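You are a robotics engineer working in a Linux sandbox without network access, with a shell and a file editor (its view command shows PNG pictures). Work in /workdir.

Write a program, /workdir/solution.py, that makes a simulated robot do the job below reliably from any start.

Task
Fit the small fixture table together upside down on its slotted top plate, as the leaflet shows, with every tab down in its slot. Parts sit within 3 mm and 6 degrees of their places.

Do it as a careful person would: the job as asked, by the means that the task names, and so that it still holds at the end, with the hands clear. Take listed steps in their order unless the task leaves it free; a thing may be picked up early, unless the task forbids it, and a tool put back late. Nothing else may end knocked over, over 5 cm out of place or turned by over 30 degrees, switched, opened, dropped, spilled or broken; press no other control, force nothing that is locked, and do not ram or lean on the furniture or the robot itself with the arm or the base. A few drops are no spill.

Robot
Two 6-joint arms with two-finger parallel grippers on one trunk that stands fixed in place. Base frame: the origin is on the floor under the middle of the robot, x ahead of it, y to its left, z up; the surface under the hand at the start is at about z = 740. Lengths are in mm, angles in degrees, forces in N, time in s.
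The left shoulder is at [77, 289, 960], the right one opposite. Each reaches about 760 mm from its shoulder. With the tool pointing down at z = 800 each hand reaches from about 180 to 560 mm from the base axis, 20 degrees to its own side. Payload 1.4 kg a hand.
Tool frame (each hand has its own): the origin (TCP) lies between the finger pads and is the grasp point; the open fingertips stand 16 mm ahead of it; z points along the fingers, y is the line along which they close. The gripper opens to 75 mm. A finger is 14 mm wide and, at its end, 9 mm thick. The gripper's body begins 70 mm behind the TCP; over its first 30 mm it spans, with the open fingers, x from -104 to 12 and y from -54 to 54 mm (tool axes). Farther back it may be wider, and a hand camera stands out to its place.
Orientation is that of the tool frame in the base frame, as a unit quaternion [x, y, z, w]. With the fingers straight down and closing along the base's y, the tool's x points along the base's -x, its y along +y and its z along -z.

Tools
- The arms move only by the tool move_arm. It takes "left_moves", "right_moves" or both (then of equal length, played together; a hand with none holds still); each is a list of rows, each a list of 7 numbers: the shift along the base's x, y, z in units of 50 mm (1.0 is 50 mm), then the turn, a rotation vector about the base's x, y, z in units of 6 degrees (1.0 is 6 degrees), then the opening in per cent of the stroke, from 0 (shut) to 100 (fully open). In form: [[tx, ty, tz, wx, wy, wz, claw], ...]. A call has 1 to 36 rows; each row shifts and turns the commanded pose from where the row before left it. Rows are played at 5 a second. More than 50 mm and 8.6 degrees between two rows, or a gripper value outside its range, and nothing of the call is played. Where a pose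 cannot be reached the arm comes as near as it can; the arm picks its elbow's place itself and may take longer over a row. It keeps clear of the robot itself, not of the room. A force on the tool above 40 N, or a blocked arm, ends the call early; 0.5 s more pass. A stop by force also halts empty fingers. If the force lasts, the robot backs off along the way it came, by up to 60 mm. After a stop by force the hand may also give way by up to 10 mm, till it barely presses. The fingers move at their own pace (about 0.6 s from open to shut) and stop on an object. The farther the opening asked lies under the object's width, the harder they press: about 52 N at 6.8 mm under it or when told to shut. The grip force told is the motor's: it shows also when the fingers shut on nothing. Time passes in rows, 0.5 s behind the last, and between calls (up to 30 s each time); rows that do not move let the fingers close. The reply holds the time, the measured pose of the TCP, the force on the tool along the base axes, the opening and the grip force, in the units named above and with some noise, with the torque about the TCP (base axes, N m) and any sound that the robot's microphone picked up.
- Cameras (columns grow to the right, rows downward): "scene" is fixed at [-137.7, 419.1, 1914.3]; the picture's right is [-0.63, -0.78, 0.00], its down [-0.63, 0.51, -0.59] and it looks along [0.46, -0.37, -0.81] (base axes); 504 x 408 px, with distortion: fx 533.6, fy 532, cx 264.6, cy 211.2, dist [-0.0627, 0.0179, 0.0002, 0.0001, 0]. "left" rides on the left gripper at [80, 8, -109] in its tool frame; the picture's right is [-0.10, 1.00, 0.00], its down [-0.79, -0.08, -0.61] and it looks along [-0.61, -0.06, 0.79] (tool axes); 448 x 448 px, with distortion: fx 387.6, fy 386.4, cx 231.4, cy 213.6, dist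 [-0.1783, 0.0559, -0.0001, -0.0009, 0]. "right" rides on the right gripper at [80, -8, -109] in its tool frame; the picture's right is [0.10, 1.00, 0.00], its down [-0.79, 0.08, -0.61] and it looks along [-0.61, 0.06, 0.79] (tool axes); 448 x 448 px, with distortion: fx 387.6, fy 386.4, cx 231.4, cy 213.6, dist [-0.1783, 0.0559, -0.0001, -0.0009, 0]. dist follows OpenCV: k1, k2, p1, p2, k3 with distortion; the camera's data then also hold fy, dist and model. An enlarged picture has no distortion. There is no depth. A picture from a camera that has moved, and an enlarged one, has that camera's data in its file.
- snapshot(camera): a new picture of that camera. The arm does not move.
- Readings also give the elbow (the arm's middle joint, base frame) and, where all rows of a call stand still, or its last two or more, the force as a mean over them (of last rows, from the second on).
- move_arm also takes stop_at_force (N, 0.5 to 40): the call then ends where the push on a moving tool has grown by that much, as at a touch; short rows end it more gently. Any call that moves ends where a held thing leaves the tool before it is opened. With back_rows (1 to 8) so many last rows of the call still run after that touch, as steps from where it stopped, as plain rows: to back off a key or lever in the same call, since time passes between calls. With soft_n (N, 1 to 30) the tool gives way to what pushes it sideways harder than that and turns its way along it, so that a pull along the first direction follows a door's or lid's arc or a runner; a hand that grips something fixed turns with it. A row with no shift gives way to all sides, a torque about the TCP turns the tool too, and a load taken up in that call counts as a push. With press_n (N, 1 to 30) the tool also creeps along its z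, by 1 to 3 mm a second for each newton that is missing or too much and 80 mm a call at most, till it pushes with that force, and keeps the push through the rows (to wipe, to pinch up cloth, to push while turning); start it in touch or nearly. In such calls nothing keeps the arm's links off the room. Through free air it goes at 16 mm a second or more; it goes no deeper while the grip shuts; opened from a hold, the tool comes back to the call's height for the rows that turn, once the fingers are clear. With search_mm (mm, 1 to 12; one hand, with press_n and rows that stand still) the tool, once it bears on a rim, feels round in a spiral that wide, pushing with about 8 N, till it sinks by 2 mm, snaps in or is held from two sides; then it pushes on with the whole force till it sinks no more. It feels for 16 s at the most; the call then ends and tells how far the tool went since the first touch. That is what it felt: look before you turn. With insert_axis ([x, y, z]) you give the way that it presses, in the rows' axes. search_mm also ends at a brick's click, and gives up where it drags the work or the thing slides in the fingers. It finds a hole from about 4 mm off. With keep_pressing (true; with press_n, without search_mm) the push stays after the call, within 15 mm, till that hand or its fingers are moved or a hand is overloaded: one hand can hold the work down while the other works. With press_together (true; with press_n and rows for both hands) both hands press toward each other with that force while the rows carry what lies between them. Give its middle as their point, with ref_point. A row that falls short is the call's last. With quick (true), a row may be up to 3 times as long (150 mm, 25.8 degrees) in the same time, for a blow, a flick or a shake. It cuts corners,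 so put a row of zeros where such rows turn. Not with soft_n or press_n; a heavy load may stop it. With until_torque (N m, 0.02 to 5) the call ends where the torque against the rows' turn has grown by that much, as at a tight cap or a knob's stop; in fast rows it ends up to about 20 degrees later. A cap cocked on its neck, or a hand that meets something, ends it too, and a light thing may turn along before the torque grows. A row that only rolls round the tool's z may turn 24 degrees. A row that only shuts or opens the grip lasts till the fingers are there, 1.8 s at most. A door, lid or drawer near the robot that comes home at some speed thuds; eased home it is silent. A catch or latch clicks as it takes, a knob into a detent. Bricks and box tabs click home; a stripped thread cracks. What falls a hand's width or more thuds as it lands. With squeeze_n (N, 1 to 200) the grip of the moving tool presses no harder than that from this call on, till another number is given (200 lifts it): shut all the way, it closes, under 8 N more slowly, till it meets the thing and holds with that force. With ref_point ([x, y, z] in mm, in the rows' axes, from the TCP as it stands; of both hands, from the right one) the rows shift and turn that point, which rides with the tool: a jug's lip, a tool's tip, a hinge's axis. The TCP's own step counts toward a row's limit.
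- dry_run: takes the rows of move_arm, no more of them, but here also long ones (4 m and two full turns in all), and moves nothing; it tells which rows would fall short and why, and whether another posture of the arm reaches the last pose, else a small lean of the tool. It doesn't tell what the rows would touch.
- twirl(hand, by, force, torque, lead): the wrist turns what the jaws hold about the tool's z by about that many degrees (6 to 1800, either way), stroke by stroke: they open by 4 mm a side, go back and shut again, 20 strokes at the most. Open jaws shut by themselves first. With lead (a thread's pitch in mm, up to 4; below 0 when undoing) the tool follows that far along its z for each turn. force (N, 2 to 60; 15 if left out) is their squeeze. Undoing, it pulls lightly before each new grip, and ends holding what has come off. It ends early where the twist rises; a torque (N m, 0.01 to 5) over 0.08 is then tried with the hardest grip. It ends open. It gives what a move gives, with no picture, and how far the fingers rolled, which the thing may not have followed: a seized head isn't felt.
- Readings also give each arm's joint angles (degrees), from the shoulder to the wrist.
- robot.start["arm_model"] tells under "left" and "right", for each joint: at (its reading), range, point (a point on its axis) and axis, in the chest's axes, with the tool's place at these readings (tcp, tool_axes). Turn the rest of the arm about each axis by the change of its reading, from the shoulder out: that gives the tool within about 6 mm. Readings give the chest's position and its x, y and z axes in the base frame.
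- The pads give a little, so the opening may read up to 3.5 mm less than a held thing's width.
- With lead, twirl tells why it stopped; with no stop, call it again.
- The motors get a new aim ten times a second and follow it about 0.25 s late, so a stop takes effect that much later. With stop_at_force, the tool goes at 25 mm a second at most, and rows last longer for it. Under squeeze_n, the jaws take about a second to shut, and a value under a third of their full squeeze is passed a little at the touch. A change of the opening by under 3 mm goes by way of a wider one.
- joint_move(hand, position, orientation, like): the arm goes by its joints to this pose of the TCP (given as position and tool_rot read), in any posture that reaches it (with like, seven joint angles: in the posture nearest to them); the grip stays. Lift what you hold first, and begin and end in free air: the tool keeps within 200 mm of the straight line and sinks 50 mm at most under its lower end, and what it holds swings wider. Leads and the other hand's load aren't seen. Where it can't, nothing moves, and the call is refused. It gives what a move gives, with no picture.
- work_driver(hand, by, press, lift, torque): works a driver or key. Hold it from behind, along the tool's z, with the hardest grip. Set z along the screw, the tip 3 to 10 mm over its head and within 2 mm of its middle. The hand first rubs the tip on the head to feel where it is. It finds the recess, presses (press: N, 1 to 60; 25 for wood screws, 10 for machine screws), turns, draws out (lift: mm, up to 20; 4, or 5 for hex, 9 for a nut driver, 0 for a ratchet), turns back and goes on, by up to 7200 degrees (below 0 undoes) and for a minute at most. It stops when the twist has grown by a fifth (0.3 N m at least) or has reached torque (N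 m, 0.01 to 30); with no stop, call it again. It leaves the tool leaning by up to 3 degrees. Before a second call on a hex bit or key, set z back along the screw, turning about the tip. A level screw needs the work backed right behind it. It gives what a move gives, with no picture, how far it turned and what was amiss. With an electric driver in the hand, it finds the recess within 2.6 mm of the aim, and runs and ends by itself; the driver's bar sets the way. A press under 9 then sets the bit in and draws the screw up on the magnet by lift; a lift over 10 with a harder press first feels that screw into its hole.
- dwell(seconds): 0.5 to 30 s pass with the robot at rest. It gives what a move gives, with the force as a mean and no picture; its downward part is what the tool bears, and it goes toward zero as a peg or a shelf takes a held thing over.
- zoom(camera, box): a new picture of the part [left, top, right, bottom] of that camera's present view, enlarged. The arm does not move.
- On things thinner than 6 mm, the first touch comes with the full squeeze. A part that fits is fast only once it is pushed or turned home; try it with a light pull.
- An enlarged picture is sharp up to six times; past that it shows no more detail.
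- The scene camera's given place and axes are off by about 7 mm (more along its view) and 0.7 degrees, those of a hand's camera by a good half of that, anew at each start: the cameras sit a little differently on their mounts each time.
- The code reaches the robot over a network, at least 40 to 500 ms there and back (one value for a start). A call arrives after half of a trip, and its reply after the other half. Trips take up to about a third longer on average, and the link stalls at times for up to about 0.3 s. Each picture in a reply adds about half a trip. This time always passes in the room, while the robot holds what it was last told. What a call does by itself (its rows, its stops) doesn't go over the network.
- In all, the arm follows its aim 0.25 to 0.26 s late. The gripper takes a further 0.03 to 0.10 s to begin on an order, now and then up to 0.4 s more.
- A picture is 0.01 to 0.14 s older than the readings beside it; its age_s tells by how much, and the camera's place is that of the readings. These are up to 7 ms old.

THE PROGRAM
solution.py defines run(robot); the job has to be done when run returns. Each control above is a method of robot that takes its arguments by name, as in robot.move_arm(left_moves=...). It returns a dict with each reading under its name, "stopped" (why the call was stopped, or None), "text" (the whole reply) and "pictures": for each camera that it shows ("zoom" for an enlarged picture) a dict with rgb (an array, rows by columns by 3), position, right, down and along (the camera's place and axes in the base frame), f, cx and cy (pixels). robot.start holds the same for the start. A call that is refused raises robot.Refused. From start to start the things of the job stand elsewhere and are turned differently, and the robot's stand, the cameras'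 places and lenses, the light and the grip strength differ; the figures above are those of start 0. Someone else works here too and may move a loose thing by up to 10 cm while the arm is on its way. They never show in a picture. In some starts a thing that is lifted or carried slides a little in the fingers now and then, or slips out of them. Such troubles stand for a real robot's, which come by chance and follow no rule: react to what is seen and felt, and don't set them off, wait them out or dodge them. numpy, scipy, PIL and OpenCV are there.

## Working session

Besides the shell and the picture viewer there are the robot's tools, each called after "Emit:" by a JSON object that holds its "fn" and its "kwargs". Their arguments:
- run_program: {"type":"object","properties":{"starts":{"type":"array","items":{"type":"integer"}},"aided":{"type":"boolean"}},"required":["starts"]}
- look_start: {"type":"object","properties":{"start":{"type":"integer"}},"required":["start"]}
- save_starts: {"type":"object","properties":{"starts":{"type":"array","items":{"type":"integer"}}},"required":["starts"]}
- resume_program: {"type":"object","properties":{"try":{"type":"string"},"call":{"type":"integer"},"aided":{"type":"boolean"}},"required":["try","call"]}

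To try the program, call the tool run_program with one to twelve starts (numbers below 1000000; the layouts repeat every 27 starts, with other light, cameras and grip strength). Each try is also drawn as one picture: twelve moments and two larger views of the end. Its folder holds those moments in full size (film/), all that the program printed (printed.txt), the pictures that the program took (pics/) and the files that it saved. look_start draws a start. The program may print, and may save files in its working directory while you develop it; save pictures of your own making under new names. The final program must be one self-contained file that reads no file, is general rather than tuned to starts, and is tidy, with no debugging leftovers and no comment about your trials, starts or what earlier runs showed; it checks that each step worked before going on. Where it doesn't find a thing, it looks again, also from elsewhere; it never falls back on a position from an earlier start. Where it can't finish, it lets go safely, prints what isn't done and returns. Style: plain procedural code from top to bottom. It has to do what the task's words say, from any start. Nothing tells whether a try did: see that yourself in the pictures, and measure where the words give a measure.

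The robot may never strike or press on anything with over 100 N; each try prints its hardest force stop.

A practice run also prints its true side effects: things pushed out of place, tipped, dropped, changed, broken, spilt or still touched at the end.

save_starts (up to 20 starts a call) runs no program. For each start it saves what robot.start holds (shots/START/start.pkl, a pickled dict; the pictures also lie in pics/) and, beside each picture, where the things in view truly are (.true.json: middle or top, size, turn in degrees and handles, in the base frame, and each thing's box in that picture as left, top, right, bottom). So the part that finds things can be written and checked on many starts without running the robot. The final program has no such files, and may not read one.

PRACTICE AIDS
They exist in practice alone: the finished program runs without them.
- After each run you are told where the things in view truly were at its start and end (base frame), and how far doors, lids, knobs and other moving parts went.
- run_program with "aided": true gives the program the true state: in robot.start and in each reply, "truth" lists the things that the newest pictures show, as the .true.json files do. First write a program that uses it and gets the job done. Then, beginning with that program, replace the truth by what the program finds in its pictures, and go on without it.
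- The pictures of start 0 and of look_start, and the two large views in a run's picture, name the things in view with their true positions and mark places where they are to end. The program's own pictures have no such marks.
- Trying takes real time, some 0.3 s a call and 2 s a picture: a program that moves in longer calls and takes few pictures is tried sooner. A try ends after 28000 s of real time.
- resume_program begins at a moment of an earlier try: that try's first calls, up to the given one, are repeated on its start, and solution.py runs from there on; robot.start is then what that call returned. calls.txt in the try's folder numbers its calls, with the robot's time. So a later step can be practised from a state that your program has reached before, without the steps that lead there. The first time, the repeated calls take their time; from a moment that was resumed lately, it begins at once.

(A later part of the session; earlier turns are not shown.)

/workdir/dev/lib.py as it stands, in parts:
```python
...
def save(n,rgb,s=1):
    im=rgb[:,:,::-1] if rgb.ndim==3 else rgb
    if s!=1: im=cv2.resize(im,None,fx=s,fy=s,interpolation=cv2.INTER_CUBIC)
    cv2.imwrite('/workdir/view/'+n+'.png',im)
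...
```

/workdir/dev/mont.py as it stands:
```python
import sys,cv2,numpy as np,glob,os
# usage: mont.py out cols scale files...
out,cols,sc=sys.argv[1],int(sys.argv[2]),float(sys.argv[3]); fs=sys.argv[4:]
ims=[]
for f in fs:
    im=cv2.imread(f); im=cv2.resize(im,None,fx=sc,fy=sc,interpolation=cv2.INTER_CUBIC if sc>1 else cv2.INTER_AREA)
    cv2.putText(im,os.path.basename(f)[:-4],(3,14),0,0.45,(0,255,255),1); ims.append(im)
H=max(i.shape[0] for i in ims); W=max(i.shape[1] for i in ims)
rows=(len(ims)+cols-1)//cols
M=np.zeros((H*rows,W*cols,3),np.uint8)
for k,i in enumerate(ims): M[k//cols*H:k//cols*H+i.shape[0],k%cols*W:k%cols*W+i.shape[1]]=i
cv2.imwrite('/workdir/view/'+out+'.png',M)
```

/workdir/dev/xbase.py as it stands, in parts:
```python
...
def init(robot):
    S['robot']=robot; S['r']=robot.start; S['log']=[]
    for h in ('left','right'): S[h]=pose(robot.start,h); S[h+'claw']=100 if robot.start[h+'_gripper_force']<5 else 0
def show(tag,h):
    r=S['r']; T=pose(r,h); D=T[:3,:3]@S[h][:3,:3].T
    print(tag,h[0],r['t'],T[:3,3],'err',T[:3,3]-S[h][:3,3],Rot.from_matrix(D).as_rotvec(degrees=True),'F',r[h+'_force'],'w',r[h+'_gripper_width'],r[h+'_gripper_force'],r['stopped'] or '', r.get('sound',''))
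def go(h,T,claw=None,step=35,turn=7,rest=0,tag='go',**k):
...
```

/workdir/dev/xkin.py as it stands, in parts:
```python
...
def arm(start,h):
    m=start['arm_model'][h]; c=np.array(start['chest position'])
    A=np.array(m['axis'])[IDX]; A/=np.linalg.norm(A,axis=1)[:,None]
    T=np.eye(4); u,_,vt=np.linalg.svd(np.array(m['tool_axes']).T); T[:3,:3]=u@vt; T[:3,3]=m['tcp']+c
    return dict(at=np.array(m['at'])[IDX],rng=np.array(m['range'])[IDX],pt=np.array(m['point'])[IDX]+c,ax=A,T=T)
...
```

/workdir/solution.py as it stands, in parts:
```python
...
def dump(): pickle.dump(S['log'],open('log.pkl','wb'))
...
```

Emit:
{"fn": "run_program", "kwargs": {"starts": [20]}}

```text
start 20: the program ran to its end; ended at 137 s after 70 calls; force stops 0; side effects: none; picture: runs/008_start20/film.png
truly, at the start (base frame, mm): long rib middle [454.0, 307.0, 767.0], turned 0.0 degrees; long rib middle [454.0, 261.0, 767.0], turned 0.0 degrees; cross rib middle [494.0, -125.0, 767.0], turned 0.0 degrees; cross rib middle [494.0, -165.0, 767.0], turned 0.0 degrees; cross rib middle [494.0, -205.0, 767.0], turned 0.0 degrees; cross rib middle [494.0, -245.0, 767.0], turned 0.0 degrees; long apron middle [454.0, 399.0, 767.0], turned 0.0 degrees; long apron middle [454.0, 353.0, 767.0], turned 0.0 degrees; short apron middle [494.0, -285.0, 767.0], turned 0.0 degrees; short apron middle [494.0, -325.0, 767.0], turned 0.0 degrees; square leg middle [348.0, -172.0, 785.0], turned 145.0 degrees; square leg middle [341.0, -262.0, 785.0], turned -42.0 degrees; square leg middle [311.0, -26.0, 785.0], turned 113.0 degrees; square leg middle [273.0, -322.0, 785.0], turned -93.0 degrees; slotted top plate middle [439.0, 60.0, 743.0], turned -90.0 degrees; drive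 roll middle [359.0, -575.0, 746.0], turned -90.0 degrees
truly, at the end (base frame, mm): long rib middle [454.0, 307.0, 767.0], turned 0.0 degrees; long rib middle [453.0, 261.0, 767.0], turned 0.0 degrees; cross rib middle [491.0, -125.0, 767.0], turned 0.0 degrees; cross rib middle [494.0, -165.0, 767.0], turned 0.0 degrees; cross rib middle [494.0, -205.0, 767.0], turned 0.0 degrees; cross rib middle [494.0, -245.0, 767.0], turned 0.0 degrees; long apron middle [454.0, 399.0, 767.0], turned 0.0 degrees; long apron middle [450.0, 353.0, 767.0], turned 0.0 degrees; short apron middle [491.0, -285.0, 767.0], turned 0.0 degrees; short apron middle [494.0, -325.0, 767.0], turned 0.0 degrees; square leg middle [348.0, -172.0, 785.0], turned 145.0 degrees; square leg middle [341.0, -262.0, 785.0], turned -42.0 degrees; square leg middle [311.0, -26.0, 785.0], turned 113.0 degrees; square leg middle [273.0, -322.0, 785.0], turned -93.0 degrees; slotted top plate middle [439.0, 60.0, 743.0], turned -90.0 degrees; pressure arm middle [520.0, -600.0, 754.0], turned -97.0 degrees
```

```bash
cd /workdir; python3 dev/mont.py a 4 0.8 $(ls runs/008*/pics/*zoom.png | grep -v 000_)
```

```text
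(no output)
```

View /workdir/view/a.png

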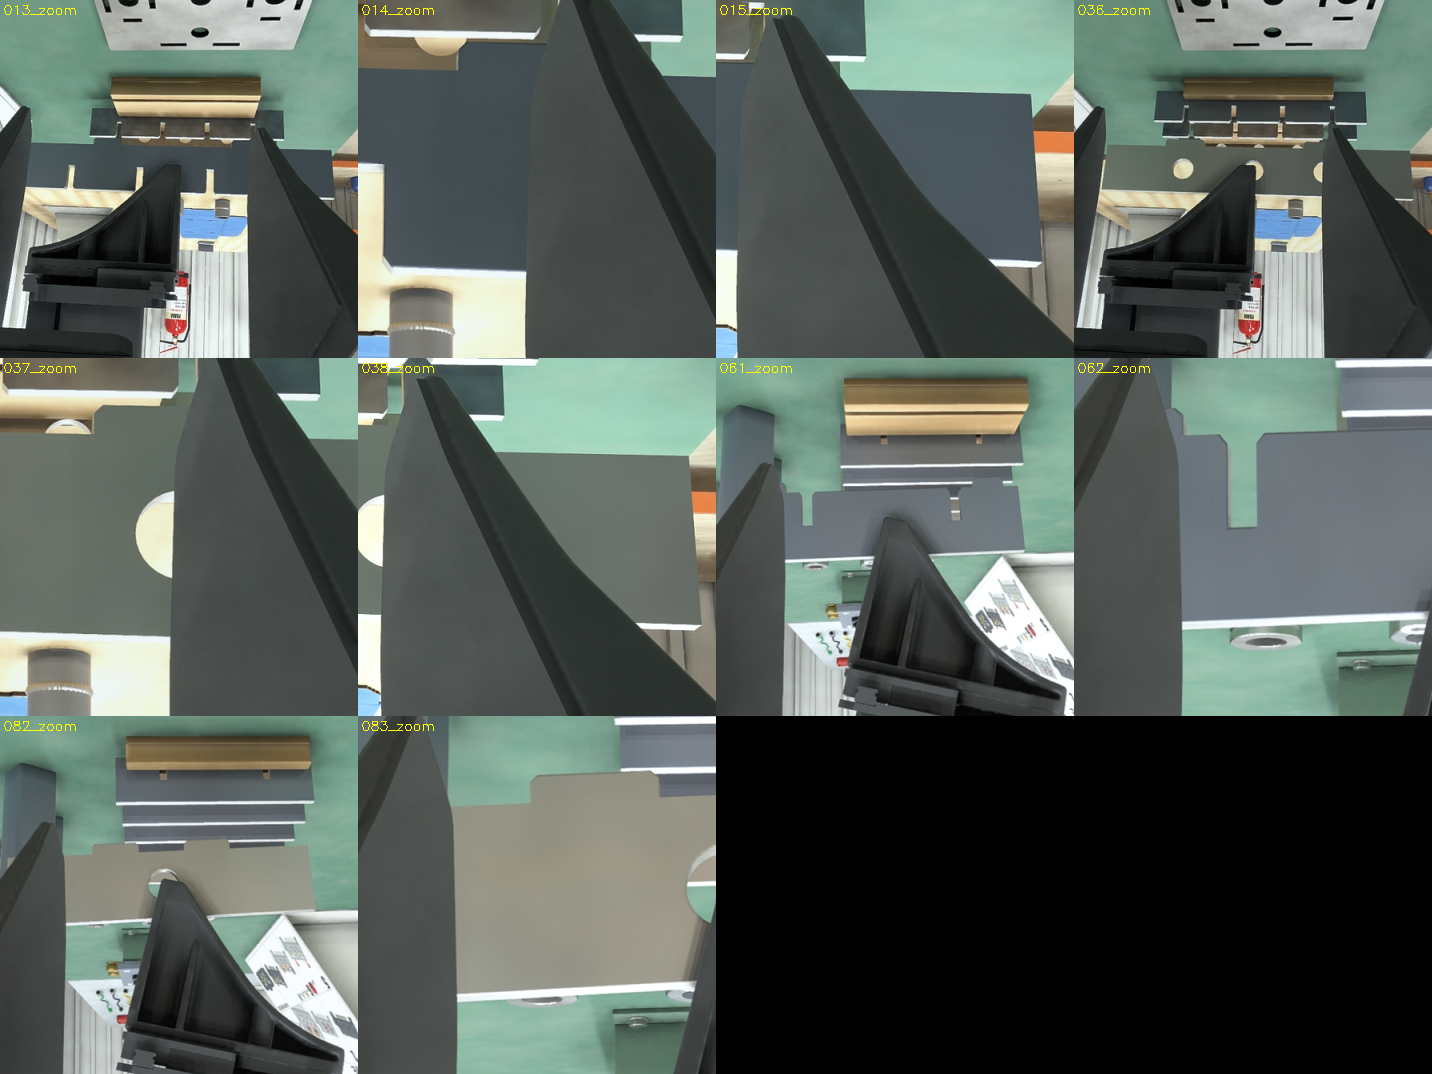

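```bash
cd /workdir
cat > /tmp/t.py <<'E'
import sys; sys.path.insert(0,'/workdir/dev')
from lib import *
ims=[]
for h in('left','right'):
    A=np.array([pickle.load(open(f'/workdir/shots/{i}/start.pkl','rb'))['pictures'][h]['rgb'] for i in range(27)]).astype(np.float32)
    ims.append((A.max(3)<85).mean(0)*255)
L=pickle.load(open(glob.glob('/workdir/runs/008*/log.pkl')[0],'rb'))
row=[e['pic']['rgb'] for e in L if e['tag']=='crib' and e['cam']=='right']
save('a',np.vstack([np.hstack([np.dstack([i]*3) for i in ims]).astype(np.uint8),np.hstack(row)]),1.4)
E
python3 /tmp/t.py
```

```text
(no output)
```

View /workdir/view/a.png

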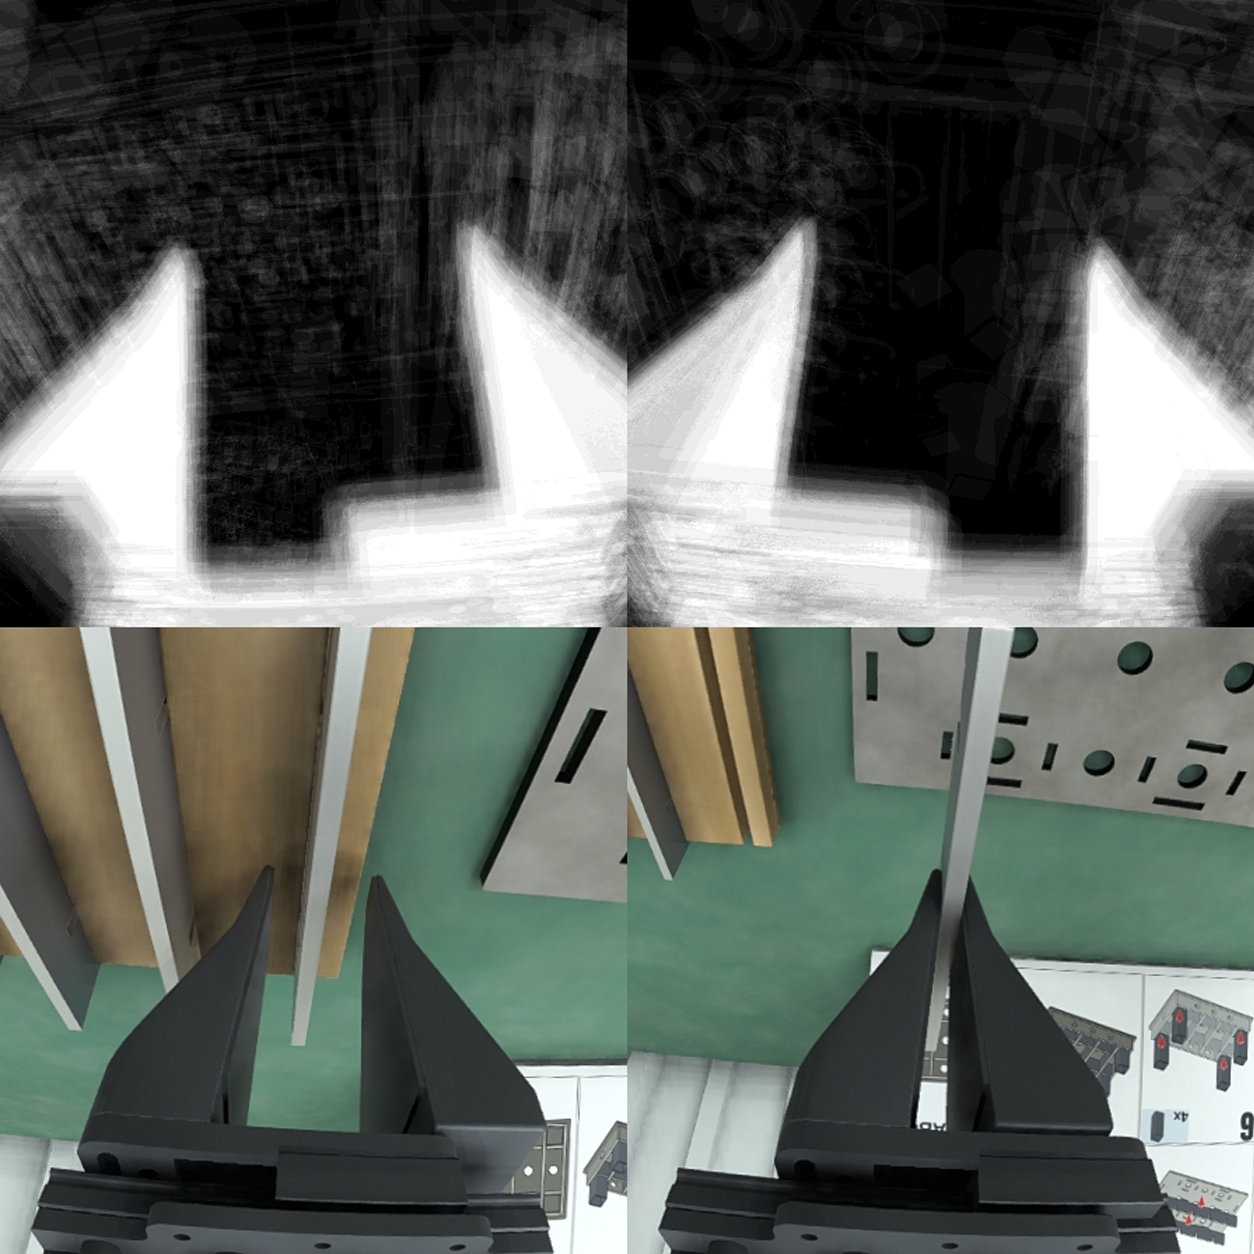

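```bash
mkdir -p /workdir/src; cd /workdir; cat > src/10_base.py <<'E'
import itertools

import cv2
import numpy as np
from scipy.ndimage import gaussian_filter1d, map_coordinates
from scipy.optimize import least_squares
from scipy.spatial.transform import Rotation

# ---------------------------------------------------------------- the kit (mm)
# Plate frame: origin in the middle of its upper face, y along its long side.
# Sheet frame: origin in the middle of the upper edge, x along the sheet, z up.
# Leg frame: origin in the middle of the upper rim.
BENCH = 740.0
PLATE = (170.0, 250.0, 6.0)
THICK, BODY, TAB, SLOT = 4.8, 36.0, 5.0, 5.2
LEG, LEG_HIGH, LEG_WALL = 32.0, 90.0, 2.5
RIB_X, APRON_X, END_Y = 38.65, 76.06, 116.11
CROSS_Y = (-78.67, -26.22, 26.22, 78.67)
CELL_X, CELL_Y, HOLE_Y, HOLE_R = 57.35, 97.39, 52.45, 8.05
SHEETS = {
    "long rib": dict(length=227.0, tab_at=HOLE_Y, tab=22.0, notches=CROSS_Y,
                     places=[(x, 0.0, 90.0) for x in (-RIB_X, RIB_X)]),
    "cross rib": dict(length=147.0, tab_at=CELL_X, tab=16.0, notches=(),
                      places=[(0.0, y, 0.0) for y in CROSS_Y]),
    "long apron": dict(length=227.0, tab_at=HOLE_Y, tab=30.0, notches=(),
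                       places=[(x, 0.0, 90.0) for x in (-APRON_X, APRON_X)]),
    "short apron": dict(length=157.0, tab_at=24.05, tab=24.0, notches=(),
                        places=[(0.0, y, 0.0) for y in (-END_Y, END_Y)]),
}
HOLES = np.array([(x, y) for x in (-CELL_X, 0, CELL_X) for y in (-HOLE_Y, 0, HOLE_Y)]
                 + [(0, -CELL_Y), (0, CELL_Y)])
HANDS = ("left", "right")
JOINTS = [0, 1, 3, 4, 5, 6]


# ---------------------------------------------------------------- poses
def turn(x):
    """Pose from a shift (mm) and a rotation vector (degrees)."""
    T = np.eye(4)
    T[:3, :3] = cv2.Rodrigues(np.radians(np.array(x[3:6], float)))[0]
    T[:3, 3] = x[:3]
    return T


def shift(x, y, z, yaw=0.0):
    return turn([x, y, z, 0, 0, yaw])


def twist(T):
    """Shift and rotation vector of a pose."""
    return np.r_[T[:3, 3], Rotation.from_matrix(T[:3, :3]).as_rotvec(degrees=True)]


def inv(T):
    out = np.eye(4)
    out[:3, :3] = T[:3, :3].T
    out[:3, 3] = -T[:3, :3].T @ T[:3, 3]
    return out


def carry(T, points):
    return np.asarray(points, float) @ T[:3, :3].T + T[:3, 3]


def yaw_of(T):
    return np.degrees(np.arctan2(T[1, 0], T[0, 0]))


def frame(axes, origin):
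    T = np.eye(4)
    u, _, vt = np.linalg.svd(np.column_stack(axes))
    T[:3, :3] = u @ vt
    T[:3, 3] = origin
    return T


def tool_pose(x, y, z, yaw=0.0, tilt=0.0):
    """Fingers down, leaning by tilt towards the heading yaw; they close across it."""
    return shift(x, y, z, yaw) @ turn([0, 0, 0, 0, 180 - tilt, 0])


def read_pose(reply, side):
    T = np.eye(4)
    T[:3, :3] = Rotation.from_quat(reply[side + "_tool_rot"]).as_matrix()
    T[:3, 3] = reply[side + "_position"]
    return T


def camera_pose(pic):
    return frame([pic["right"], pic["down"], pic["along"]], pic["position"])


# ---------------------------------------------------------------- arm model
def make_arm(start, side):
    model, chest = start["arm_model"][side], np.array(start["chest position"])
    axes = np.array(model["axis"])[JOINTS]
    pose = read_pose(start, side)
    return dict(side=side, at=np.array(model["at"])[JOINTS], range=np.array(model["range"])[JOINTS],
                points=np.array(model["point"])[JOINTS] + chest,
                axes=axes / np.linalg.norm(axes, axis=1)[:, None],
                home=frame(model["tool_axes"], model["tcp"] + chest),
                mount=inv(pose) @ camera_pose(start["pictures"][side]),
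                aim=pose, claw=100.0, errors=np.zeros(len(ERROR_SPREAD)), sights=[], held=None)


def forward(arm, q):
    """Tool pose, and a point and the axis of each joint, at the joint angles q."""
    M, points, axes = np.eye(4), [], []
    for p, w, angle in zip(arm["points"], arm["axes"], np.radians(q - arm["at"])):
        points.append(M[:3, :3] @ p + M[:3, 3])
        axes.append(M[:3, :3] @ w)
        E = np.eye(4)
        E[:3, :3] = cv2.Rodrigues(w * angle)[0]
        E[:3, 3] = p - E[:3, :3] @ p
        M = M @ E
    return M @ arm["home"], np.array(points), np.array(axes)


def inverse(arm, T):
    """Joint angles for a tool pose with the elbow up, or None."""
    wrist = carry(T, [-44, 0, -200]) - arm["points"][0]
    heading, sign = np.degrees(np.arctan2(wrist[1], wrist[0])), arm["axes"][0][2]
    roll = (heading - yaw_of(T)) % 360 - 180
    q = np.array([sign * heading, 45, 65, 65, 90, sign * np.clip(roll, -115, 115)])
    for _ in range(25):
        F, points, axes = forward(arm, q)
        miss = np.r_[T[:3, 3] - F[:3, 3], 200 * cv2.Rodrigues(T[:3, :3] @ F[:3, :3].T)[0][:, 0]]
        if np.abs(miss).max() < 0.02:
            return q
        J = np.vstack([np.cross(axes, F[:3, 3] - points).T, 200 * axes.T])
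        step = np.degrees(np.linalg.solve(J.T @ J + 25 * np.eye(6), J.T @ miss))
        q = q + step * min(1, 20 / np.abs(step).max())
        q[2] = max(q[2], 15)
    return None


# Unknown errors of an arm: joint zeros, give of the joints under load, place of the arm's base,
# seat of the camera. The numbers are how large each is expected to be (degrees and mm).
ERROR_SPREAD = np.r_[[2.5] * 6, [1.5] * 4, 5, 5, 3, 0.5, 0.5, 0.5, 2.5, 2.5, 2.5, 0.3, 0.3, 0.3]


def joint_load(arm, q, mass):
    T, points, axes = forward(arm, q)
    levers = [np.cross(carry(T, c) - points, [0, 0, -1]) for c in ([-44, 0, -120], [0, 0, 10])]
    return ((levers[0] + mass * levers[1]) * axes).sum(1)[1:5] / 400


def true_tool(arm, q, load, errors):
    give = np.r_[0, (errors[6:10] + [0.5, 2, 2, 0.5]) * load, 0]
    base = shift(*arm["points"][0])
    return base @ turn(errors[10:16]) @ inv(base) @ forward(arm, q + errors[:6] + give)[0]


def true_mount(arm, errors=None):
    return arm["mount"] @ turn((arm["errors"] if errors is None else errors)[16:22])


def held_mass(arm):
    return arm["held"]["mass"] if arm["held"] else 0.0


def to_true(arm, T):
    """Where the tool truly is when it is read at T."""
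    q = inverse(arm, T)
    return T if q is None else true_tool(arm, q, joint_load(arm, q, held_mass(arm)), arm["errors"])


def to_read(arm, T):
    """What the arm has to read for the tool to be truly at T."""
    guess = T
    for _ in range(3):
        guess = guess @ inv(to_true(arm, guess)) @ T
    return guess


def slack(arm, T):
    """Degrees that the tightest joint has left at the true pose T; negative out of reach."""
    q = inverse(arm, T)
    if q is None:
        return -99.0
    q = 2 * q - (q + arm["errors"][:6])
    low = np.maximum(arm["range"][:, 0], [-180, -180, 20, -180, -180, -180])
    return min((q - low).min(), (arm["range"][:, 1] - q).min())
E
cat > src/20_vision.py <<'E'


# ---------------------------------------------------------------- pictures
def project(pic, points):
    """Pixels of points given in the camera's frame."""
    depth = np.maximum(points[..., 2], 1.0)
    x, y = np.clip(points[..., 0] / depth, -1.3, 1.3), np.clip(points[..., 1] / depth, -1.3, 1.3)
    k1, k2, p1, p2, k3 = pic.get("dist", np.zeros(5))
    r2 = x * x + y * y
    gain = 1 + r2 * (k1 + r2 * (k2 + r2 * k3))
    u = x * gain + 2 * p1 * x * y + p2 * (r2 + 2 * x * x)
    v = y * gain + 2 * p2 * x * y + p1 * (r2 + 2 * y * y)
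    return np.stack([pic["f"] * u + pic["cx"], pic.get("fy", pic["f"]) * v + pic["cy"]], -1)


def rays(pic, pixels):
    """Directions, in the camera's frame, in which these pixels look."""
    K = np.array([[pic["f"], 0, pic["cx"]], [0, pic.get("fy", pic["f"]), pic["cy"]], [0, 0, 1]])
    flat = cv2.undistortPoints(np.array(pixels, float).reshape(-1, 1, 2), K, np.array(pic.get("dist", np.zeros(5))))
    return np.c_[flat[:, 0], np.ones(len(flat))]


def on_plane(pic, camera, pixels, z):
    """Points at the height z that these pixels show."""
    way = rays(pic, pixels) @ camera[:3, :3].T
    return camera[:3, 3] + way * ((z - camera[2, 3]) / np.minimum(way[:, 2], -1e-3))[:, None]


def sample(image, pixels, order=1):
    return map_coordinates(image, [pixels[..., 1], pixels[..., 0]], order=order, mode="nearest")


def gripper_mask(arm, pic, opening):
    """The pixels that the gripper hides from its own camera."""
    mask = np.zeros(pic["rgb"].shape[:2], np.uint8)
    to_camera = inv(true_mount(arm))
    solids = [[(x, y, z) for x in (-20, 14) for y in np.linspace(-70, 70, 8) for z in (-58, -85)]]
    for s in (-1, 1):
        for low, high in zip(FINGER[:-1], FINGER[1:]):
            solids.append([(x, s * (opening / 2 + y), z) for z, back, front, thick in (low, high)
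                           for x in (back, front) for y in (0, thick)])
    for corners in solids:
        pixels = project(pic, carry(to_camera, corners))
        cv2.fillConvexPoly(mask, cv2.convexHull(pixels.round().astype(np.int32)), 1)
    return cv2.dilate(mask, np.ones((7, 7), np.uint8)) > 0


# Sections of a finger: tool z, its x from and to, and its thickness.
FINGER = [(17, -5, 7, 3), (-12, -25, 9, 11), (-50, -65, 12, 28), (-66, -100, 12, 30)]


def prepare(pic, arm, opening):
    """Adds the smoothed colours, their gradients and the gripper's mask to a picture."""
    colours = cv2.GaussianBlur(np.sqrt(pic["rgb"].astype(np.float32) + 10), (0, 0), 0.7) * 20
    pic["colours"] = np.moveaxis(colours, 2, 0)
    soft = cv2.GaussianBlur(colours, (0, 0), 1.3)
    gx, gy = cv2.Sobel(soft, -1, 1, 0) / 8, cv2.Sobel(soft, -1, 0, 1) / 8
    pic["slopes"] = np.dstack([gx[..., 0], gy[..., 0], (gx * gx).mean(2), (gx * gy).mean(2), (gy * gy).mean(2)])
    pic["hidden"] = gripper_mask(arm, pic, opening) if arm else np.zeros(colours.shape[:2], bool)
    return pic


# ---------------------------------------------------------------- edge models
# An edge model has a row for each point on an edge: the point, the edge's direction, the way
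# across it, and 1 where the picture is known to get brighter that way (else 0).
def line(a, b, across, step, signed=0):
    a, b = np.array(a, float), np.array(b, float)
    length = np.linalg.norm(b - a)
    count = max(2, int(round(length / step)))
    share = (np.arange(count) + 0.5) / count
    return np.c_[a + share[:, None] * (b - a), np.tile(np.r_[(b - a) / length, across, signed], (count, 1))]


def rectangle(x, y, z, long_x, long_y, step, outward=1, signed=0, trim=0.8):
    a, b, rows = long_x / 2, long_y / 2, []
    for s in (-1, 1):
        rows.append(line((x + s * a, y - b + trim, z), (x + s * a, y + b - trim, z), (s * outward, 0, 0), step, signed))
        rows.append(line((x - a + trim, y + s * b, z), (x + a - trim, y + s * b, z), (0, s * outward, 0), step, signed))
    return np.vstack(rows)


def moved(T, model):
    return np.c_[carry(T, model[:, :3]), model[:, 3:6] @ T[:3, :3].T, model[:, 6:9] @ T[:3, :3].T, model[:, 9]]


def plate_model():
    rows = [rectangle(0, 0, 0, *PLATE[:2], 9, outward=-1, signed=1)]
    for sheet in SHEETS.values():
        for x, y, yaw in sheet["places"]:
            for s in (-1, 1):
                slot = rectangle(s * sheet["tab_at"], 0, 0, sheet["tab"] + 0.4, SLOT, 5, signed=1, trim=1.2)
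                rows.append(moved(shift(x, y, 0, yaw), slot))
    for x, y in HOLES:
        for angle in np.arange(12) * np.pi / 6:
            c, s = np.cos(angle), np.sin(angle)
            rows.append([[x + HOLE_R * c, y + HOLE_R * s, 0, -s, c, 0, c, s, 0, 1]])
    return np.vstack(rows)


def top_model(kind, step=4):
    """The outline of a part's upper face."""
    if kind == "leg":
        return np.vstack([rectangle(0, 0, 0, LEG, LEG, step / 2, outward=-1, trim=3.5),
                          rectangle(0, 0, 0, LEG - 2 * LEG_WALL, LEG - 2 * LEG_WALL, step / 2, signed=1, trim=2)])
    sheet = SHEETS[kind]
    cuts = [-sheet["length"] / 2] + [x + s * (SLOT / 2 + 1.2) for x in sheet["notches"] for s in (-1, 1)]
    cuts.append(sheet["length"] / 2)
    return np.vstack([rectangle((a + b) / 2, 0, 0, b - a, THICK, step, outward=-1, trim=1.0)
                      for a, b in zip(cuts[::2], cuts[1::2])])


def box_of(kind, T):
    """A part as a box: the pose of its middle and its half sizes."""
    size = (LEG, LEG, LEG_HIGH) if kind == "leg" else (SHEETS[kind]["length"], THICK, BODY)
    return T @ shift(0, 0, -size[2] / 2), np.array(size) / 2


def unblocked(points, eye, boxes, margin=1.2):
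    """Which points the eye sees past these boxes."""
    free = np.ones(len(points), bool)
    for T, half in boxes:
        a, b = carry(inv(T), points), carry(inv(T), eye)
        with np.errstate(divide="ignore", invalid="ignore"):
            t = (np.array([-1, 1])[:, None, None] * (half + margin) - a) / (b - a)
        free &= np.maximum(t.min(0).max(1), 0) > np.minimum(t.max(0).min(1), 1)
    return free


def in_sight(pic, pixels, border=4):
    rows, columns = pic["hidden"].shape
    inside = (pixels >= border).all(-1) & (pixels < [columns - border, rows - border]).all(-1)
    return inside & ~sample(pic["hidden"], pixels, 0)


def edge_pixels(pic, T, model):
    """Pixels of a model at the pose T (camera frame), the normals there, and how the pixels follow the pose."""
    points = model[:, :3]
    pixels = project(pic, carry(T, points))
    along = project(pic, carry(T, points + 0.1 * model[:, 3:6])) - pixels
    normal = along[:, ::-1] * [1, -1] / (np.linalg.norm(along, axis=1)[:, None] + 1e-9)
    across = project(pic, carry(T, points + 0.1 * model[:, 6:9])) - pixels
    normal *= np.where((across * normal).sum(1) < 0, -1, 1)[:, None]
    follow = np.stack([project(pic, carry(T @ turn(0.01 * e), points)) - pixels for e in np.eye(6)], 2) / 0.01
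    return pixels, normal, follow


def search(pic, T, model, spans):
    """Tries shifts and turns of the model about its origin; spans holds the values for each of the six."""
    pixels, normal, follow = edge_pixels(pic, T, model)
    tries = np.array(list(itertools.product(*spans)), np.float32)
    nx, ny = normal.T.astype(np.float32)
    rows, columns = pic["hidden"].shape
    slopes = np.where(pic["hidden"][..., None], 0, pic["slopes"])
    slopes[[0, -1]] = slopes[:, [0, -1]] = 0
    scores = []
    for chunk in np.array_split(tries, len(tries) // 500 + 1):
        u = np.clip(pixels[:, 0] + chunk @ follow[:, 0].T + 0.5, 0, columns - 1).astype(int)
        v = np.clip(pixels[:, 1] + chunk @ follow[:, 1].T + 0.5, 0, rows - 1).astype(int)
        g = slopes[v, u]
        either = np.sqrt(np.maximum(g[..., 2] * nx * nx + 2 * g[..., 3] * nx * ny + g[..., 4] * ny * ny, 0))
        sideways = np.sqrt(np.maximum(g[..., 2] + g[..., 4] - either ** 2, 0))
        strength = np.where(model[:, 9] > 0, g[..., 0] * nx + g[..., 1] * ny, either)
        scores.append(np.sqrt(np.clip(strength - sideways, 0, 16)).sum(1))
    return T @ turn(tries[np.concatenate(scores).argmax()])


def find_edges(pic, pixels, normal, signed, reach):
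    """How far along each normal the nearest clear edge lies, and whether there is one."""
    steps = np.arange(-reach - 1, reach + 1.01, 0.5)
    spots = pixels[:, None] + steps[None, :, None] * normal[:, None]
    along = normal[:, None, ::-1] * [1, -1]
    profile = np.array([sample(c, spots - along) + sample(c, spots + along) for c in pic["colours"]]) / 2
    slope = 2 * gaussian_filter1d(profile, 1.0, axis=2, order=1, mode="nearest")
    strength = np.where(signed[:, None] > 0, slope[0], np.sqrt((slope ** 2).mean(0)))
    peaks = (strength[:, 1:-1] >= strength[:, :-2]) & (strength[:, 1:-1] > strength[:, 2:]) & (strength[:, 1:-1] > 2.5)
    merit = peaks * np.sqrt(np.abs(strength[:, 1:-1])) * np.exp(-(steps[1:-1] / reach) ** 2)
    k, i = merit.argmax(1) + 1, np.arange(len(pixels))
    a, b, c = strength[i, k - 1], strength[i, k], strength[i, k + 1]
    return steps[k] + 0.25 * (a - c) / np.minimum(a - 2 * b + c, -1e-6), merit.max(1) > 0


def refine(pic, T, model, prior, spread, reaches=(4, 3, 2, 2)):
    """Pulls the pose T (camera frame) onto the picture's edges, kept near prior by spread.

    Returns the pose, the share of the model's visible points that lie on an edge, their number,
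    and how uncertain each of the pose's six numbers is left."""
    weights = np.diag(1 / np.array(spread, float) ** 2)
    for reach in reaches:
        pixels, normal, follow = edge_pixels(pic, T, model)
        seen = in_sight(pic, pixels)
        if seen.sum() < 4:
            return prior, 0.0, 0, np.array(spread, float)
        miss, found = find_edges(pic, pixels[seen], normal[seen], model[seen, 9], reach)
        J = np.einsum("ij,ijk->ik", normal[seen], follow[seen])
        x, back = np.zeros(6), twist(inv(T) @ prior)
        for scale in (reach / 2, reach / 4, 0.5, 0.5):
            w = found / (1 + ((miss - J @ x) / scale) ** 2) / 0.8 ** 2
            H = J.T @ (w[:, None] * J) + weights
            x = np.linalg.solve(H, J.T @ (w * miss) + weights @ back)
        T = T @ turn(x)
    good = found & (np.abs(miss - J @ x) < 1.0)
    return T, good.mean(), int(good.sum()), np.sqrt(np.diag(np.linalg.inv(H)))


def span(reach, step):
    return np.arange(-reach, reach + step / 2, step) if reach else [0.0]
E
cat > dev/ld.py <<'E'
import glob,pickle,sys,os,time
os.environ['OMP_NUM_THREADS']='1'
for f in sorted(glob.glob('/workdir/src/[1-8]*.py')): exec(compile(open(f).read(),f,'exec'))
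np.set_printoptions(precision=2,suppress=True,linewidth=170)
def start_of(i): return pickle.load(open(f'/workdir/shots/{i}/start.pkl','rb'))
def log_of(n): return pickle.load(open(glob.glob(f'/workdir/runs/{n:03d}_*/log.pkl')[0],'rb'))
def draw(pic,items,s=2,mask=False,text=''):
    im=cv2.resize(pic['rgb'][:,:,::-1],None,fx=s,fy=s,interpolation=cv2.INTER_CUBIC)
    if mask:
        cs,_=cv2.findContours(cv2.resize(pic['hidden'].astype(np.uint8),None,fx=s,fy=s,interpolation=0),cv2.RETR_LIST,cv2.CHAIN_APPROX_NONE); cv2.drawContours(im,cs,-1,(255,0,255),1)
    for px,col in items:
        for u in px:
            if np.isfinite(u).all(): cv2.circle(im,tuple((((u+.5)*s-.5)*8).astype(int).tolist()),8,col,-1,cv2.LINE_AA,3)
    if text: cv2.putText(im,text,(3,14),0,0.45,(0,255,255),1)
    return im
def sheet(ims,cols,name='a'):
    H=max(i.shape[0] for i in ims); W=max(i.shape[1] for i in ims); M=np.zeros((H*((len(ims)+cols-1)//cols),W*cols,3),np.uint8)
    for k,i in enumerate(ims): M[k//cols*H:k//cols*H+i.shape[0],k%cols*W:k%cols*W+i.shape[1]]=i
    cv2.imwrite(f'/workdir/view/{name}.png',M)
E
cat > /tmp/t.py <<'E'
exec(open('/workdir/dev/ld.py').read())
s=start_of(20); A={h:make_arm(s,h) for h in HANDS}
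L=log_of(7)+log_of(8); ims=[]
PM=plate_model()
for e in L:
    if 'dist' not in e['pic'] or e['cam']=='scene': continue
    if e['tag'] in('held','crib','sapr') and e['r'][e['cam']+'_gripper_force']>20 or e['tag']=='rack' and e['cam']=='right':
        h=e['cam']; pic=prepare(e['pic'],A[h],e['r'][h+'_gripper_width'])
        items=[]
        if e['tag']!='rack':
            kind={'held':'long rib','crib':'cross rib','sapr':'short apron'}[e['tag']]
            G=tool_pose(0,0,-7,0,0 if h=='left' else 15); T0=inv(true_mount(A[h]))@inv(G); M=top_model(kind,2)
            t=time.time()
            T=search(pic,T0,M,[[0],span(4,.25),[0],[0],[0],span(1,.5)])
            T,q,n,sd=refine(pic,T,M,T,[3,3,3,.3,1,1])
            print(e['tag'],twist(inv(T0)@T),q,n,sd,time.time()-t)
            px=project(pic,carry(T,M[:,:3])); items=[(px[in_sight(pic,px)],(0,0,255))]
        ims.append(draw(pic,items,1.2,True))
sheet(ims,3)
E
python3 /tmp/t.py
```

```text
held [ 2.49 -1.62 -5.11  0.01 -0.54  0.04] 0.9090909090909091 40 [0.74 0.21 1.61 0.3  0.96 0.2 ] 0.03400444984436035
held [-0.02 -1.6  -3.9   0.01 -0.52 -0.11] 0.8809523809523809 37 [0.82 0.2  1.59 0.3  0.96 0.2 ] 0.03227519989013672
crib [ 0.03 -0.1  -3.61 -0.01 -0.38 -0.52] 1.0 45 [3.   0.18 1.26 0.3  0.94 0.17] 0.03128504753112793
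sapr [ 0.01 -0.11 -3.23 -0.   -0.27 -0.56] 1.0 47 [3.   0.17 1.23 0.3  0.94 0.16] 0.026577472686767578
```

View /workdir/view/a.png

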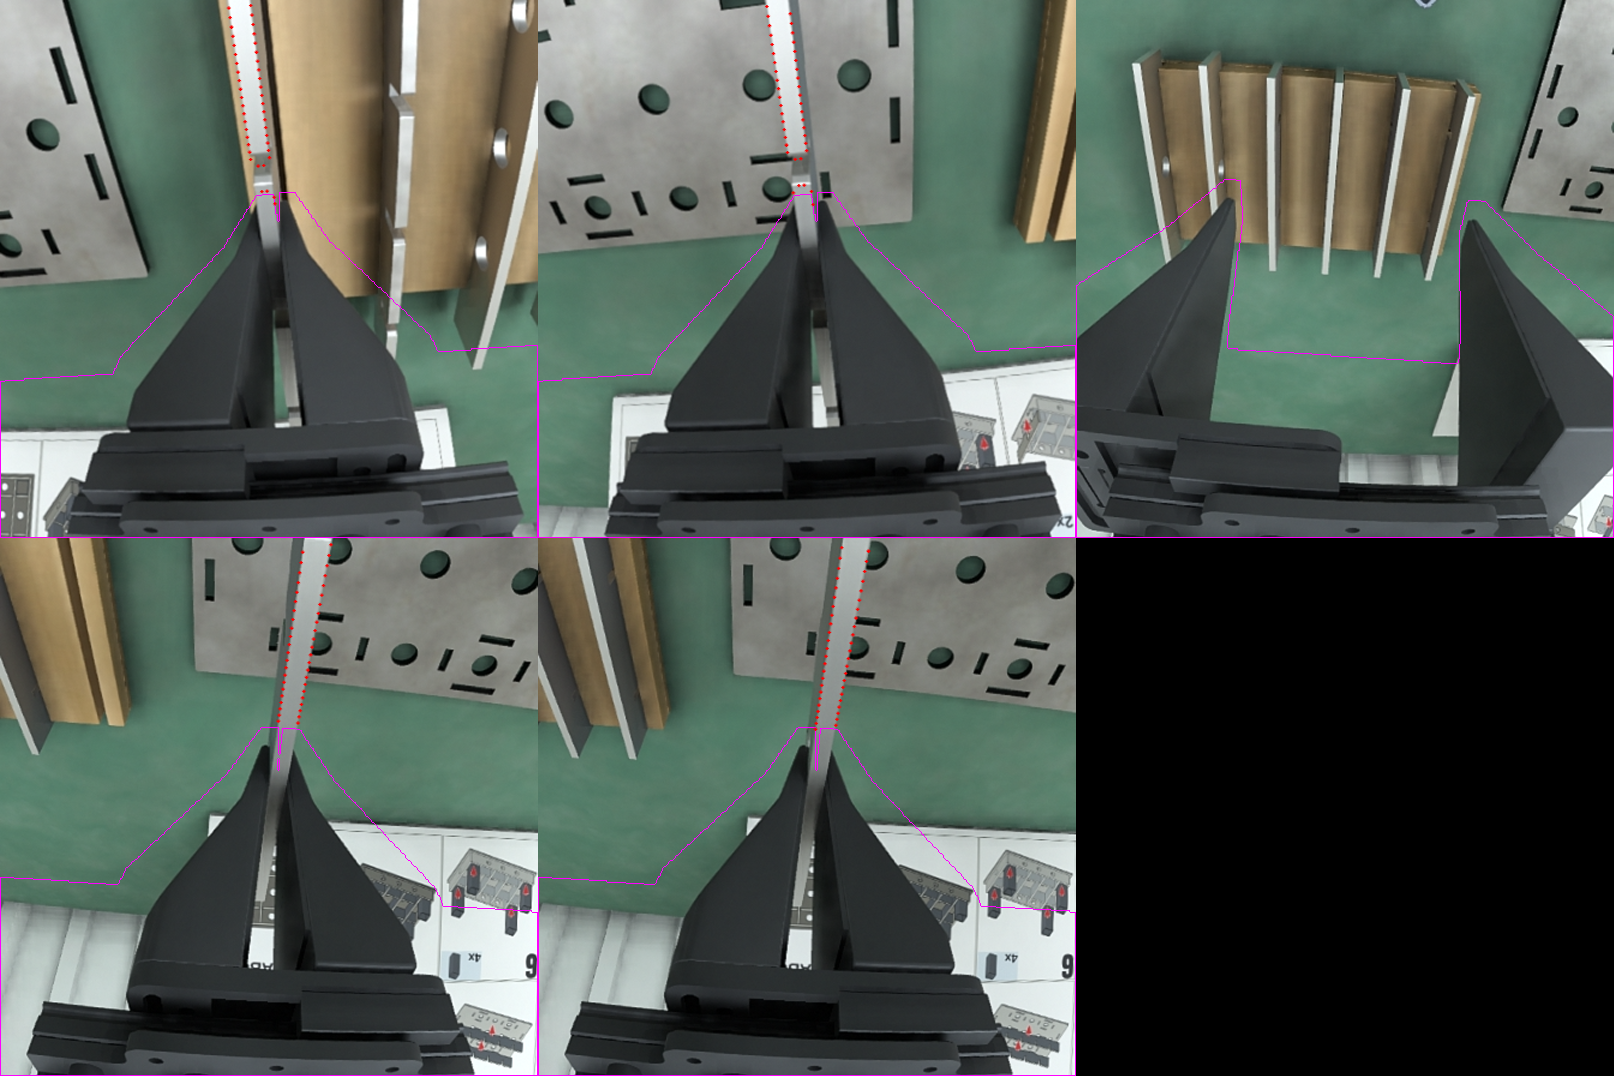

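```bash
cd /workdir; cat > src/30_motion.py <<'E'


# ---------------------------------------------------------------- moving
def play(job, arm, rows, **options):
    """Plays rows of [shift in mm, turn in degrees] with the arm's present opening."""
    rows = [[*map(float, np.array(row) / [50, 50, 50, 6, 6, 6]), float(arm["claw"])] for row in rows]
    for first in range(0, len(rows), 36):
        job["reply"] = job["robot"].move_arm(**{arm["side"] + "_moves": rows[first:first + 36]}, **options)
        if job["reply"]["stopped"]:
            break
    return job["reply"]


def reading(job, arm):
    return read_pose(job["reply"], arm["side"])


def steer(job, arm, poses, speed=30, spin=6, rest=0, **options):
    """Takes the arm's aim through these poses (as read); False if the move was stopped."""
    rows = []
    for T in poses:
        step = np.r_[T[:3, 3] - arm["aim"][:3, 3], twist(T @ inv(arm["aim"]))[3:]]
        count = int(np.ceil(max(1, np.linalg.norm(step[:3]) / speed, np.linalg.norm(step[3:]) / spin)))
        rows += [step / count] * count
        arm["aim"] = T
    reply = play(job, arm, rows + [np.zeros(6)] * rest, **options)
    if reply["stopped"] or options.get("press_n"):
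        arm["aim"] = reading(job, arm)
    return not reply["stopped"]


def go(job, arm, *poses, **options):
    """Like steer, for true poses."""
    return steer(job, arm, [to_read(arm, inv(arm["drift"]) @ T) for T in poses], **options)


def where(job, arm):
    """The tool's true pose now."""
    return arm["drift"] @ to_true(arm, reading(job, arm))


def set_claw(job, arm, opening, rest=3, **options):
    arm["claw"] = min(100.0, opening / 0.75)
    return play(job, arm, [np.zeros(6)] * rest, **options)


def look(job, arm):
    """A picture from the hand, with the tool's pose as read and the camera's pose by the arm's model."""
    pic = job["robot"].snapshot(camera=arm["side"])["pictures"][arm["side"]]
    prepare(pic, arm, job["reply"][arm["side"] + "_gripper_width"])
    pic["read"] = camera_pose(pic) @ inv(arm["mount"])
    pic["camera"] = to_true(arm, pic["read"]) @ true_mount(arm)
    return pic


def calibrate(arm):
    """Fits the arm's errors to where its camera was seen to be."""
    def misses(x):
        errors = x * ERROR_SPREAD
        mount, out = true_mount(arm, errors), [x]
        for q, load, camera in arm["sights"]:
            tool = true_tool(arm, q, load, errors)
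            out.append(twist(inv(tool) @ camera @ inv(mount)) / [0.6, 0.6, 0.6, 0.15, 0.15, 0.15])
        return np.concatenate(out)
    arm["errors"] = least_squares(misses, arm["errors"] / ERROR_SPREAD, max_nfev=4).x * ERROR_SPREAD
    arm["drift"] = np.eye(4)


def note_sight(arm, pic, camera):
    q = inverse(arm, pic["read"])
    arm["sights"].append((q, joint_load(arm, q, held_mass(arm)), camera))
E
sed -i 's/sights=\[\], held=None)/drift=np.eye(4), sights=[], held=None)/' src/10_base.py
cat > dev/x1.py <<'E'
import pickle,time
np.set_printoptions(precision=2,suppress=True,linewidth=170)
PM=plate_model(); LOG=[]
def fitplate(job,arm,pic,wide=False):
    cam=arm['drift']@pic['camera']; M=moved(job['plate'],PM)
    boxes=[box_of(k,T) for k,T in job['placed']]
    own=list(boxes)
    if arm['held']: boxes.append(box_of(arm['held']['kind'],cam@arm['held']['pose']))
    M=M[unblocked(M[:,:3],cam[:3,3],boxes,2.5)]
    tops=[]
    for i,(k,T) in enumerate(job['placed']):
        m=moved(T,top_model(k,6)); tops.append(m[unblocked(m[:,:3],cam[:3,3],boxes[:i]+boxes[i+1:],1.5)])
    M=np.vstack([M]+tops)
    piv=cam if wide else shift(*(cam@inv(true_mount(arm)))[:3,3])
    m=moved(inv(piv),M); T0=inv(cam)@piv
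    m=m[in_sight(pic,project(pic,carry(T0,m[:,:3])),-40)]
    if wide:
        T=search(pic,T0,m[::2],[[0],[0],span(8,8),span(8,.5),span(8,.5),span(5,1.25)]); T,q,n,sd=refine(pic,T,m,T,[20,20,20,5,5,5],(8,6,4,3,2,2))
    else:
        T=search(pic,T0,m[::2],[span(4,1),span(4,1),span(3,1.5),[0],[0],[0]]); T,q,n,sd=refine(pic,T,m,T0,[3,3,3,.4,.4,.4])
    cam=piv@inv(T); LOG.append(dict(pic={k:pic[k] for k in('rgb','f','fy','cx','cy','dist','read','camera')},cam=cam,px=project(pic,carry(T,m[:,:3])),r={k:v for k,v in job['reply'].items() if k!='pictures'}))
    return cam,q,n
def fitheld(job,arm,pic,sp=(1,1,.5,.1,.3,.5)):
    H=arm['held']; M=top_model(H['kind'],2)
    T=search(pic,H['pose'],M,[[0],span(3,.25),[0],[0],[0],span(1,.5)]); T,q,n,sd=refine(pic,T,M,H['pose'],sp)
    H['pose']=T; return q
def state(job,arm,goal,tag,upd=True):
    pic=look(job,arm); qh=fitheld(job,arm,pic); cam,q,n=fitplate(job,arm,pic)
    if upd: arm['drift']=cam@inv(pic['camera'])
    P=cam@arm['held']['pose']; e=twist(inv(goal@shift(0,0,-41))@P@shift(0,0,-41)); r=job['reply']; s=arm['side']
    print(tag,r['t'],'err',e,'lag',twist(inv(shift(*arm['aim'][:3,3]))@pic['read']@inv(arm['aim'])@shift(*arm['aim'][:3,3])),'F',r[s+'_force'],'q %.2f %.2f'%(q,qh),r['stopped'] or '')
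    return e
def tool_for(arm,P): return P@inv(arm['held']['pose'])@inv(true_mount(arm))
def setup(robot,px,py,hands):
    job=dict(robot=robot,reply=robot.start,plate=shift(px,py,746),placed=[]); A={h:make_arm(robot.start,h) for h in HANDS}
    for h in hands:
        arm=A[h]; s=1 if h=='left' else -1
        for i,(x,y,z,yw,tl) in enumerate([(-60,s*30,900,0,10),(-30,s*40,860,-s*80,15),(-50,s*20,860,0,30)]):
            go(job,arm,tool_pose(px+x,py+y,z,yw,tl),rest=2); pic=look(job,arm); cam,q,n=fitplate(job,arm,pic,True); note_sight(arm,pic,cam); calibrate(arm)
        print(h,q,n,arm['errors'])
        go(job,arm,tool_pose(330,s*300,950))
    return job,A
def pick(job,arm,kind,x,y,tilt=0,off=0,mass=.3):
    arm['drift']=np.eye(4); arm['claw']=35
    go(job,arm,tool_pose(x-off,y,850,0,tilt),rest=2); pic=look(job,arm); cam=pic['camera']; M=top_model(kind); T0=inv(cam)@shift(x,y,787)
    T=search(pic,T0,M,[span(5,1),span(6,.5),[0],[0],[0],span(1,.5)]); T,q,n,sd=refine(pic,T,M,T0,[4,4,1,.2,.2,1]); P=cam@T
    go(job,arm,P@tool_pose(-off,0,-7,0,tilt),speed=12,rest=3); set_claw(job,arm,0,4); pic=look(job,arm)
    arm['held']=dict(kind=kind,pose=inv(pic['camera'])@P,mass=mass); fitheld(job,arm,pic,(1,3,.7,.3,.3,1))
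    print('picked',twist(P),'in tool',twist(true_mount(arm)@arm['held']['pose']@tool_pose(-off,0,-7,0,tilt)))
    go(job,arm,shift(0,0,90)@where(job,arm),speed=15,rest=2)
def save(job,A,name='state'):
    pickle.dump(LOG,open('log.pkl','wb')); pickle.dump((({k:v for k,v in job.items() if k not in('robot','reply')}),A),open(name+'.pkl','wb'))
E
cat > /tmp/x.py <<'E'
def run(robot):
    job,A=setup(robot,439,60,['left']); arm=A['left']
    pick(job,arm,'long rib',454,261)
    goal=job['plate']@shift(-RIB_X,0,BODY,-90)
    go(job,arm,tool_for(arm,shift(0,0,80)@goal)); go(job,arm,tool_for(arm,shift(0,0,20)@goal),rest=5)
    for i in range(2): state(job,arm,goal,'hover'); go(job,arm,tool_for(arm,shift(0,0,20)@goal),rest=3)
    for i in range(5): state(job,arm,goal,'low'); go(job,arm,tool_for(arm,shift(0,0,9)@goal),speed=3,rest=3)
    save(job,A); state(job,arm,goal,'pre')
    r=play(job,arm,[np.zeros(6)]*3,press_n=10,search_mm=4,insert_axis=[0,0,-1]); print(r['text'][:100], [ (k,v) for k,v in r.items() if k not in robot.start])
    state(job,arm,goal,'searched')
    play(job,arm,[np.zeros(6)]*3);state(job,arm,goal,'rest')
    set_claw(job,arm,20); arm['aim']=reading(job,arm); go(job,arm,shift(0,0,60)@where(job,arm)); look(job,arm)
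    save(job,A,'end')
E
cat > dev/mk.sh <<'E'
cat /workdir/src/[1-3]*.py /workdir/dev/x1.py /tmp/x.py > /workdir/solution.py
E
sh dev/mk.sh
```

```text
(no output)
```

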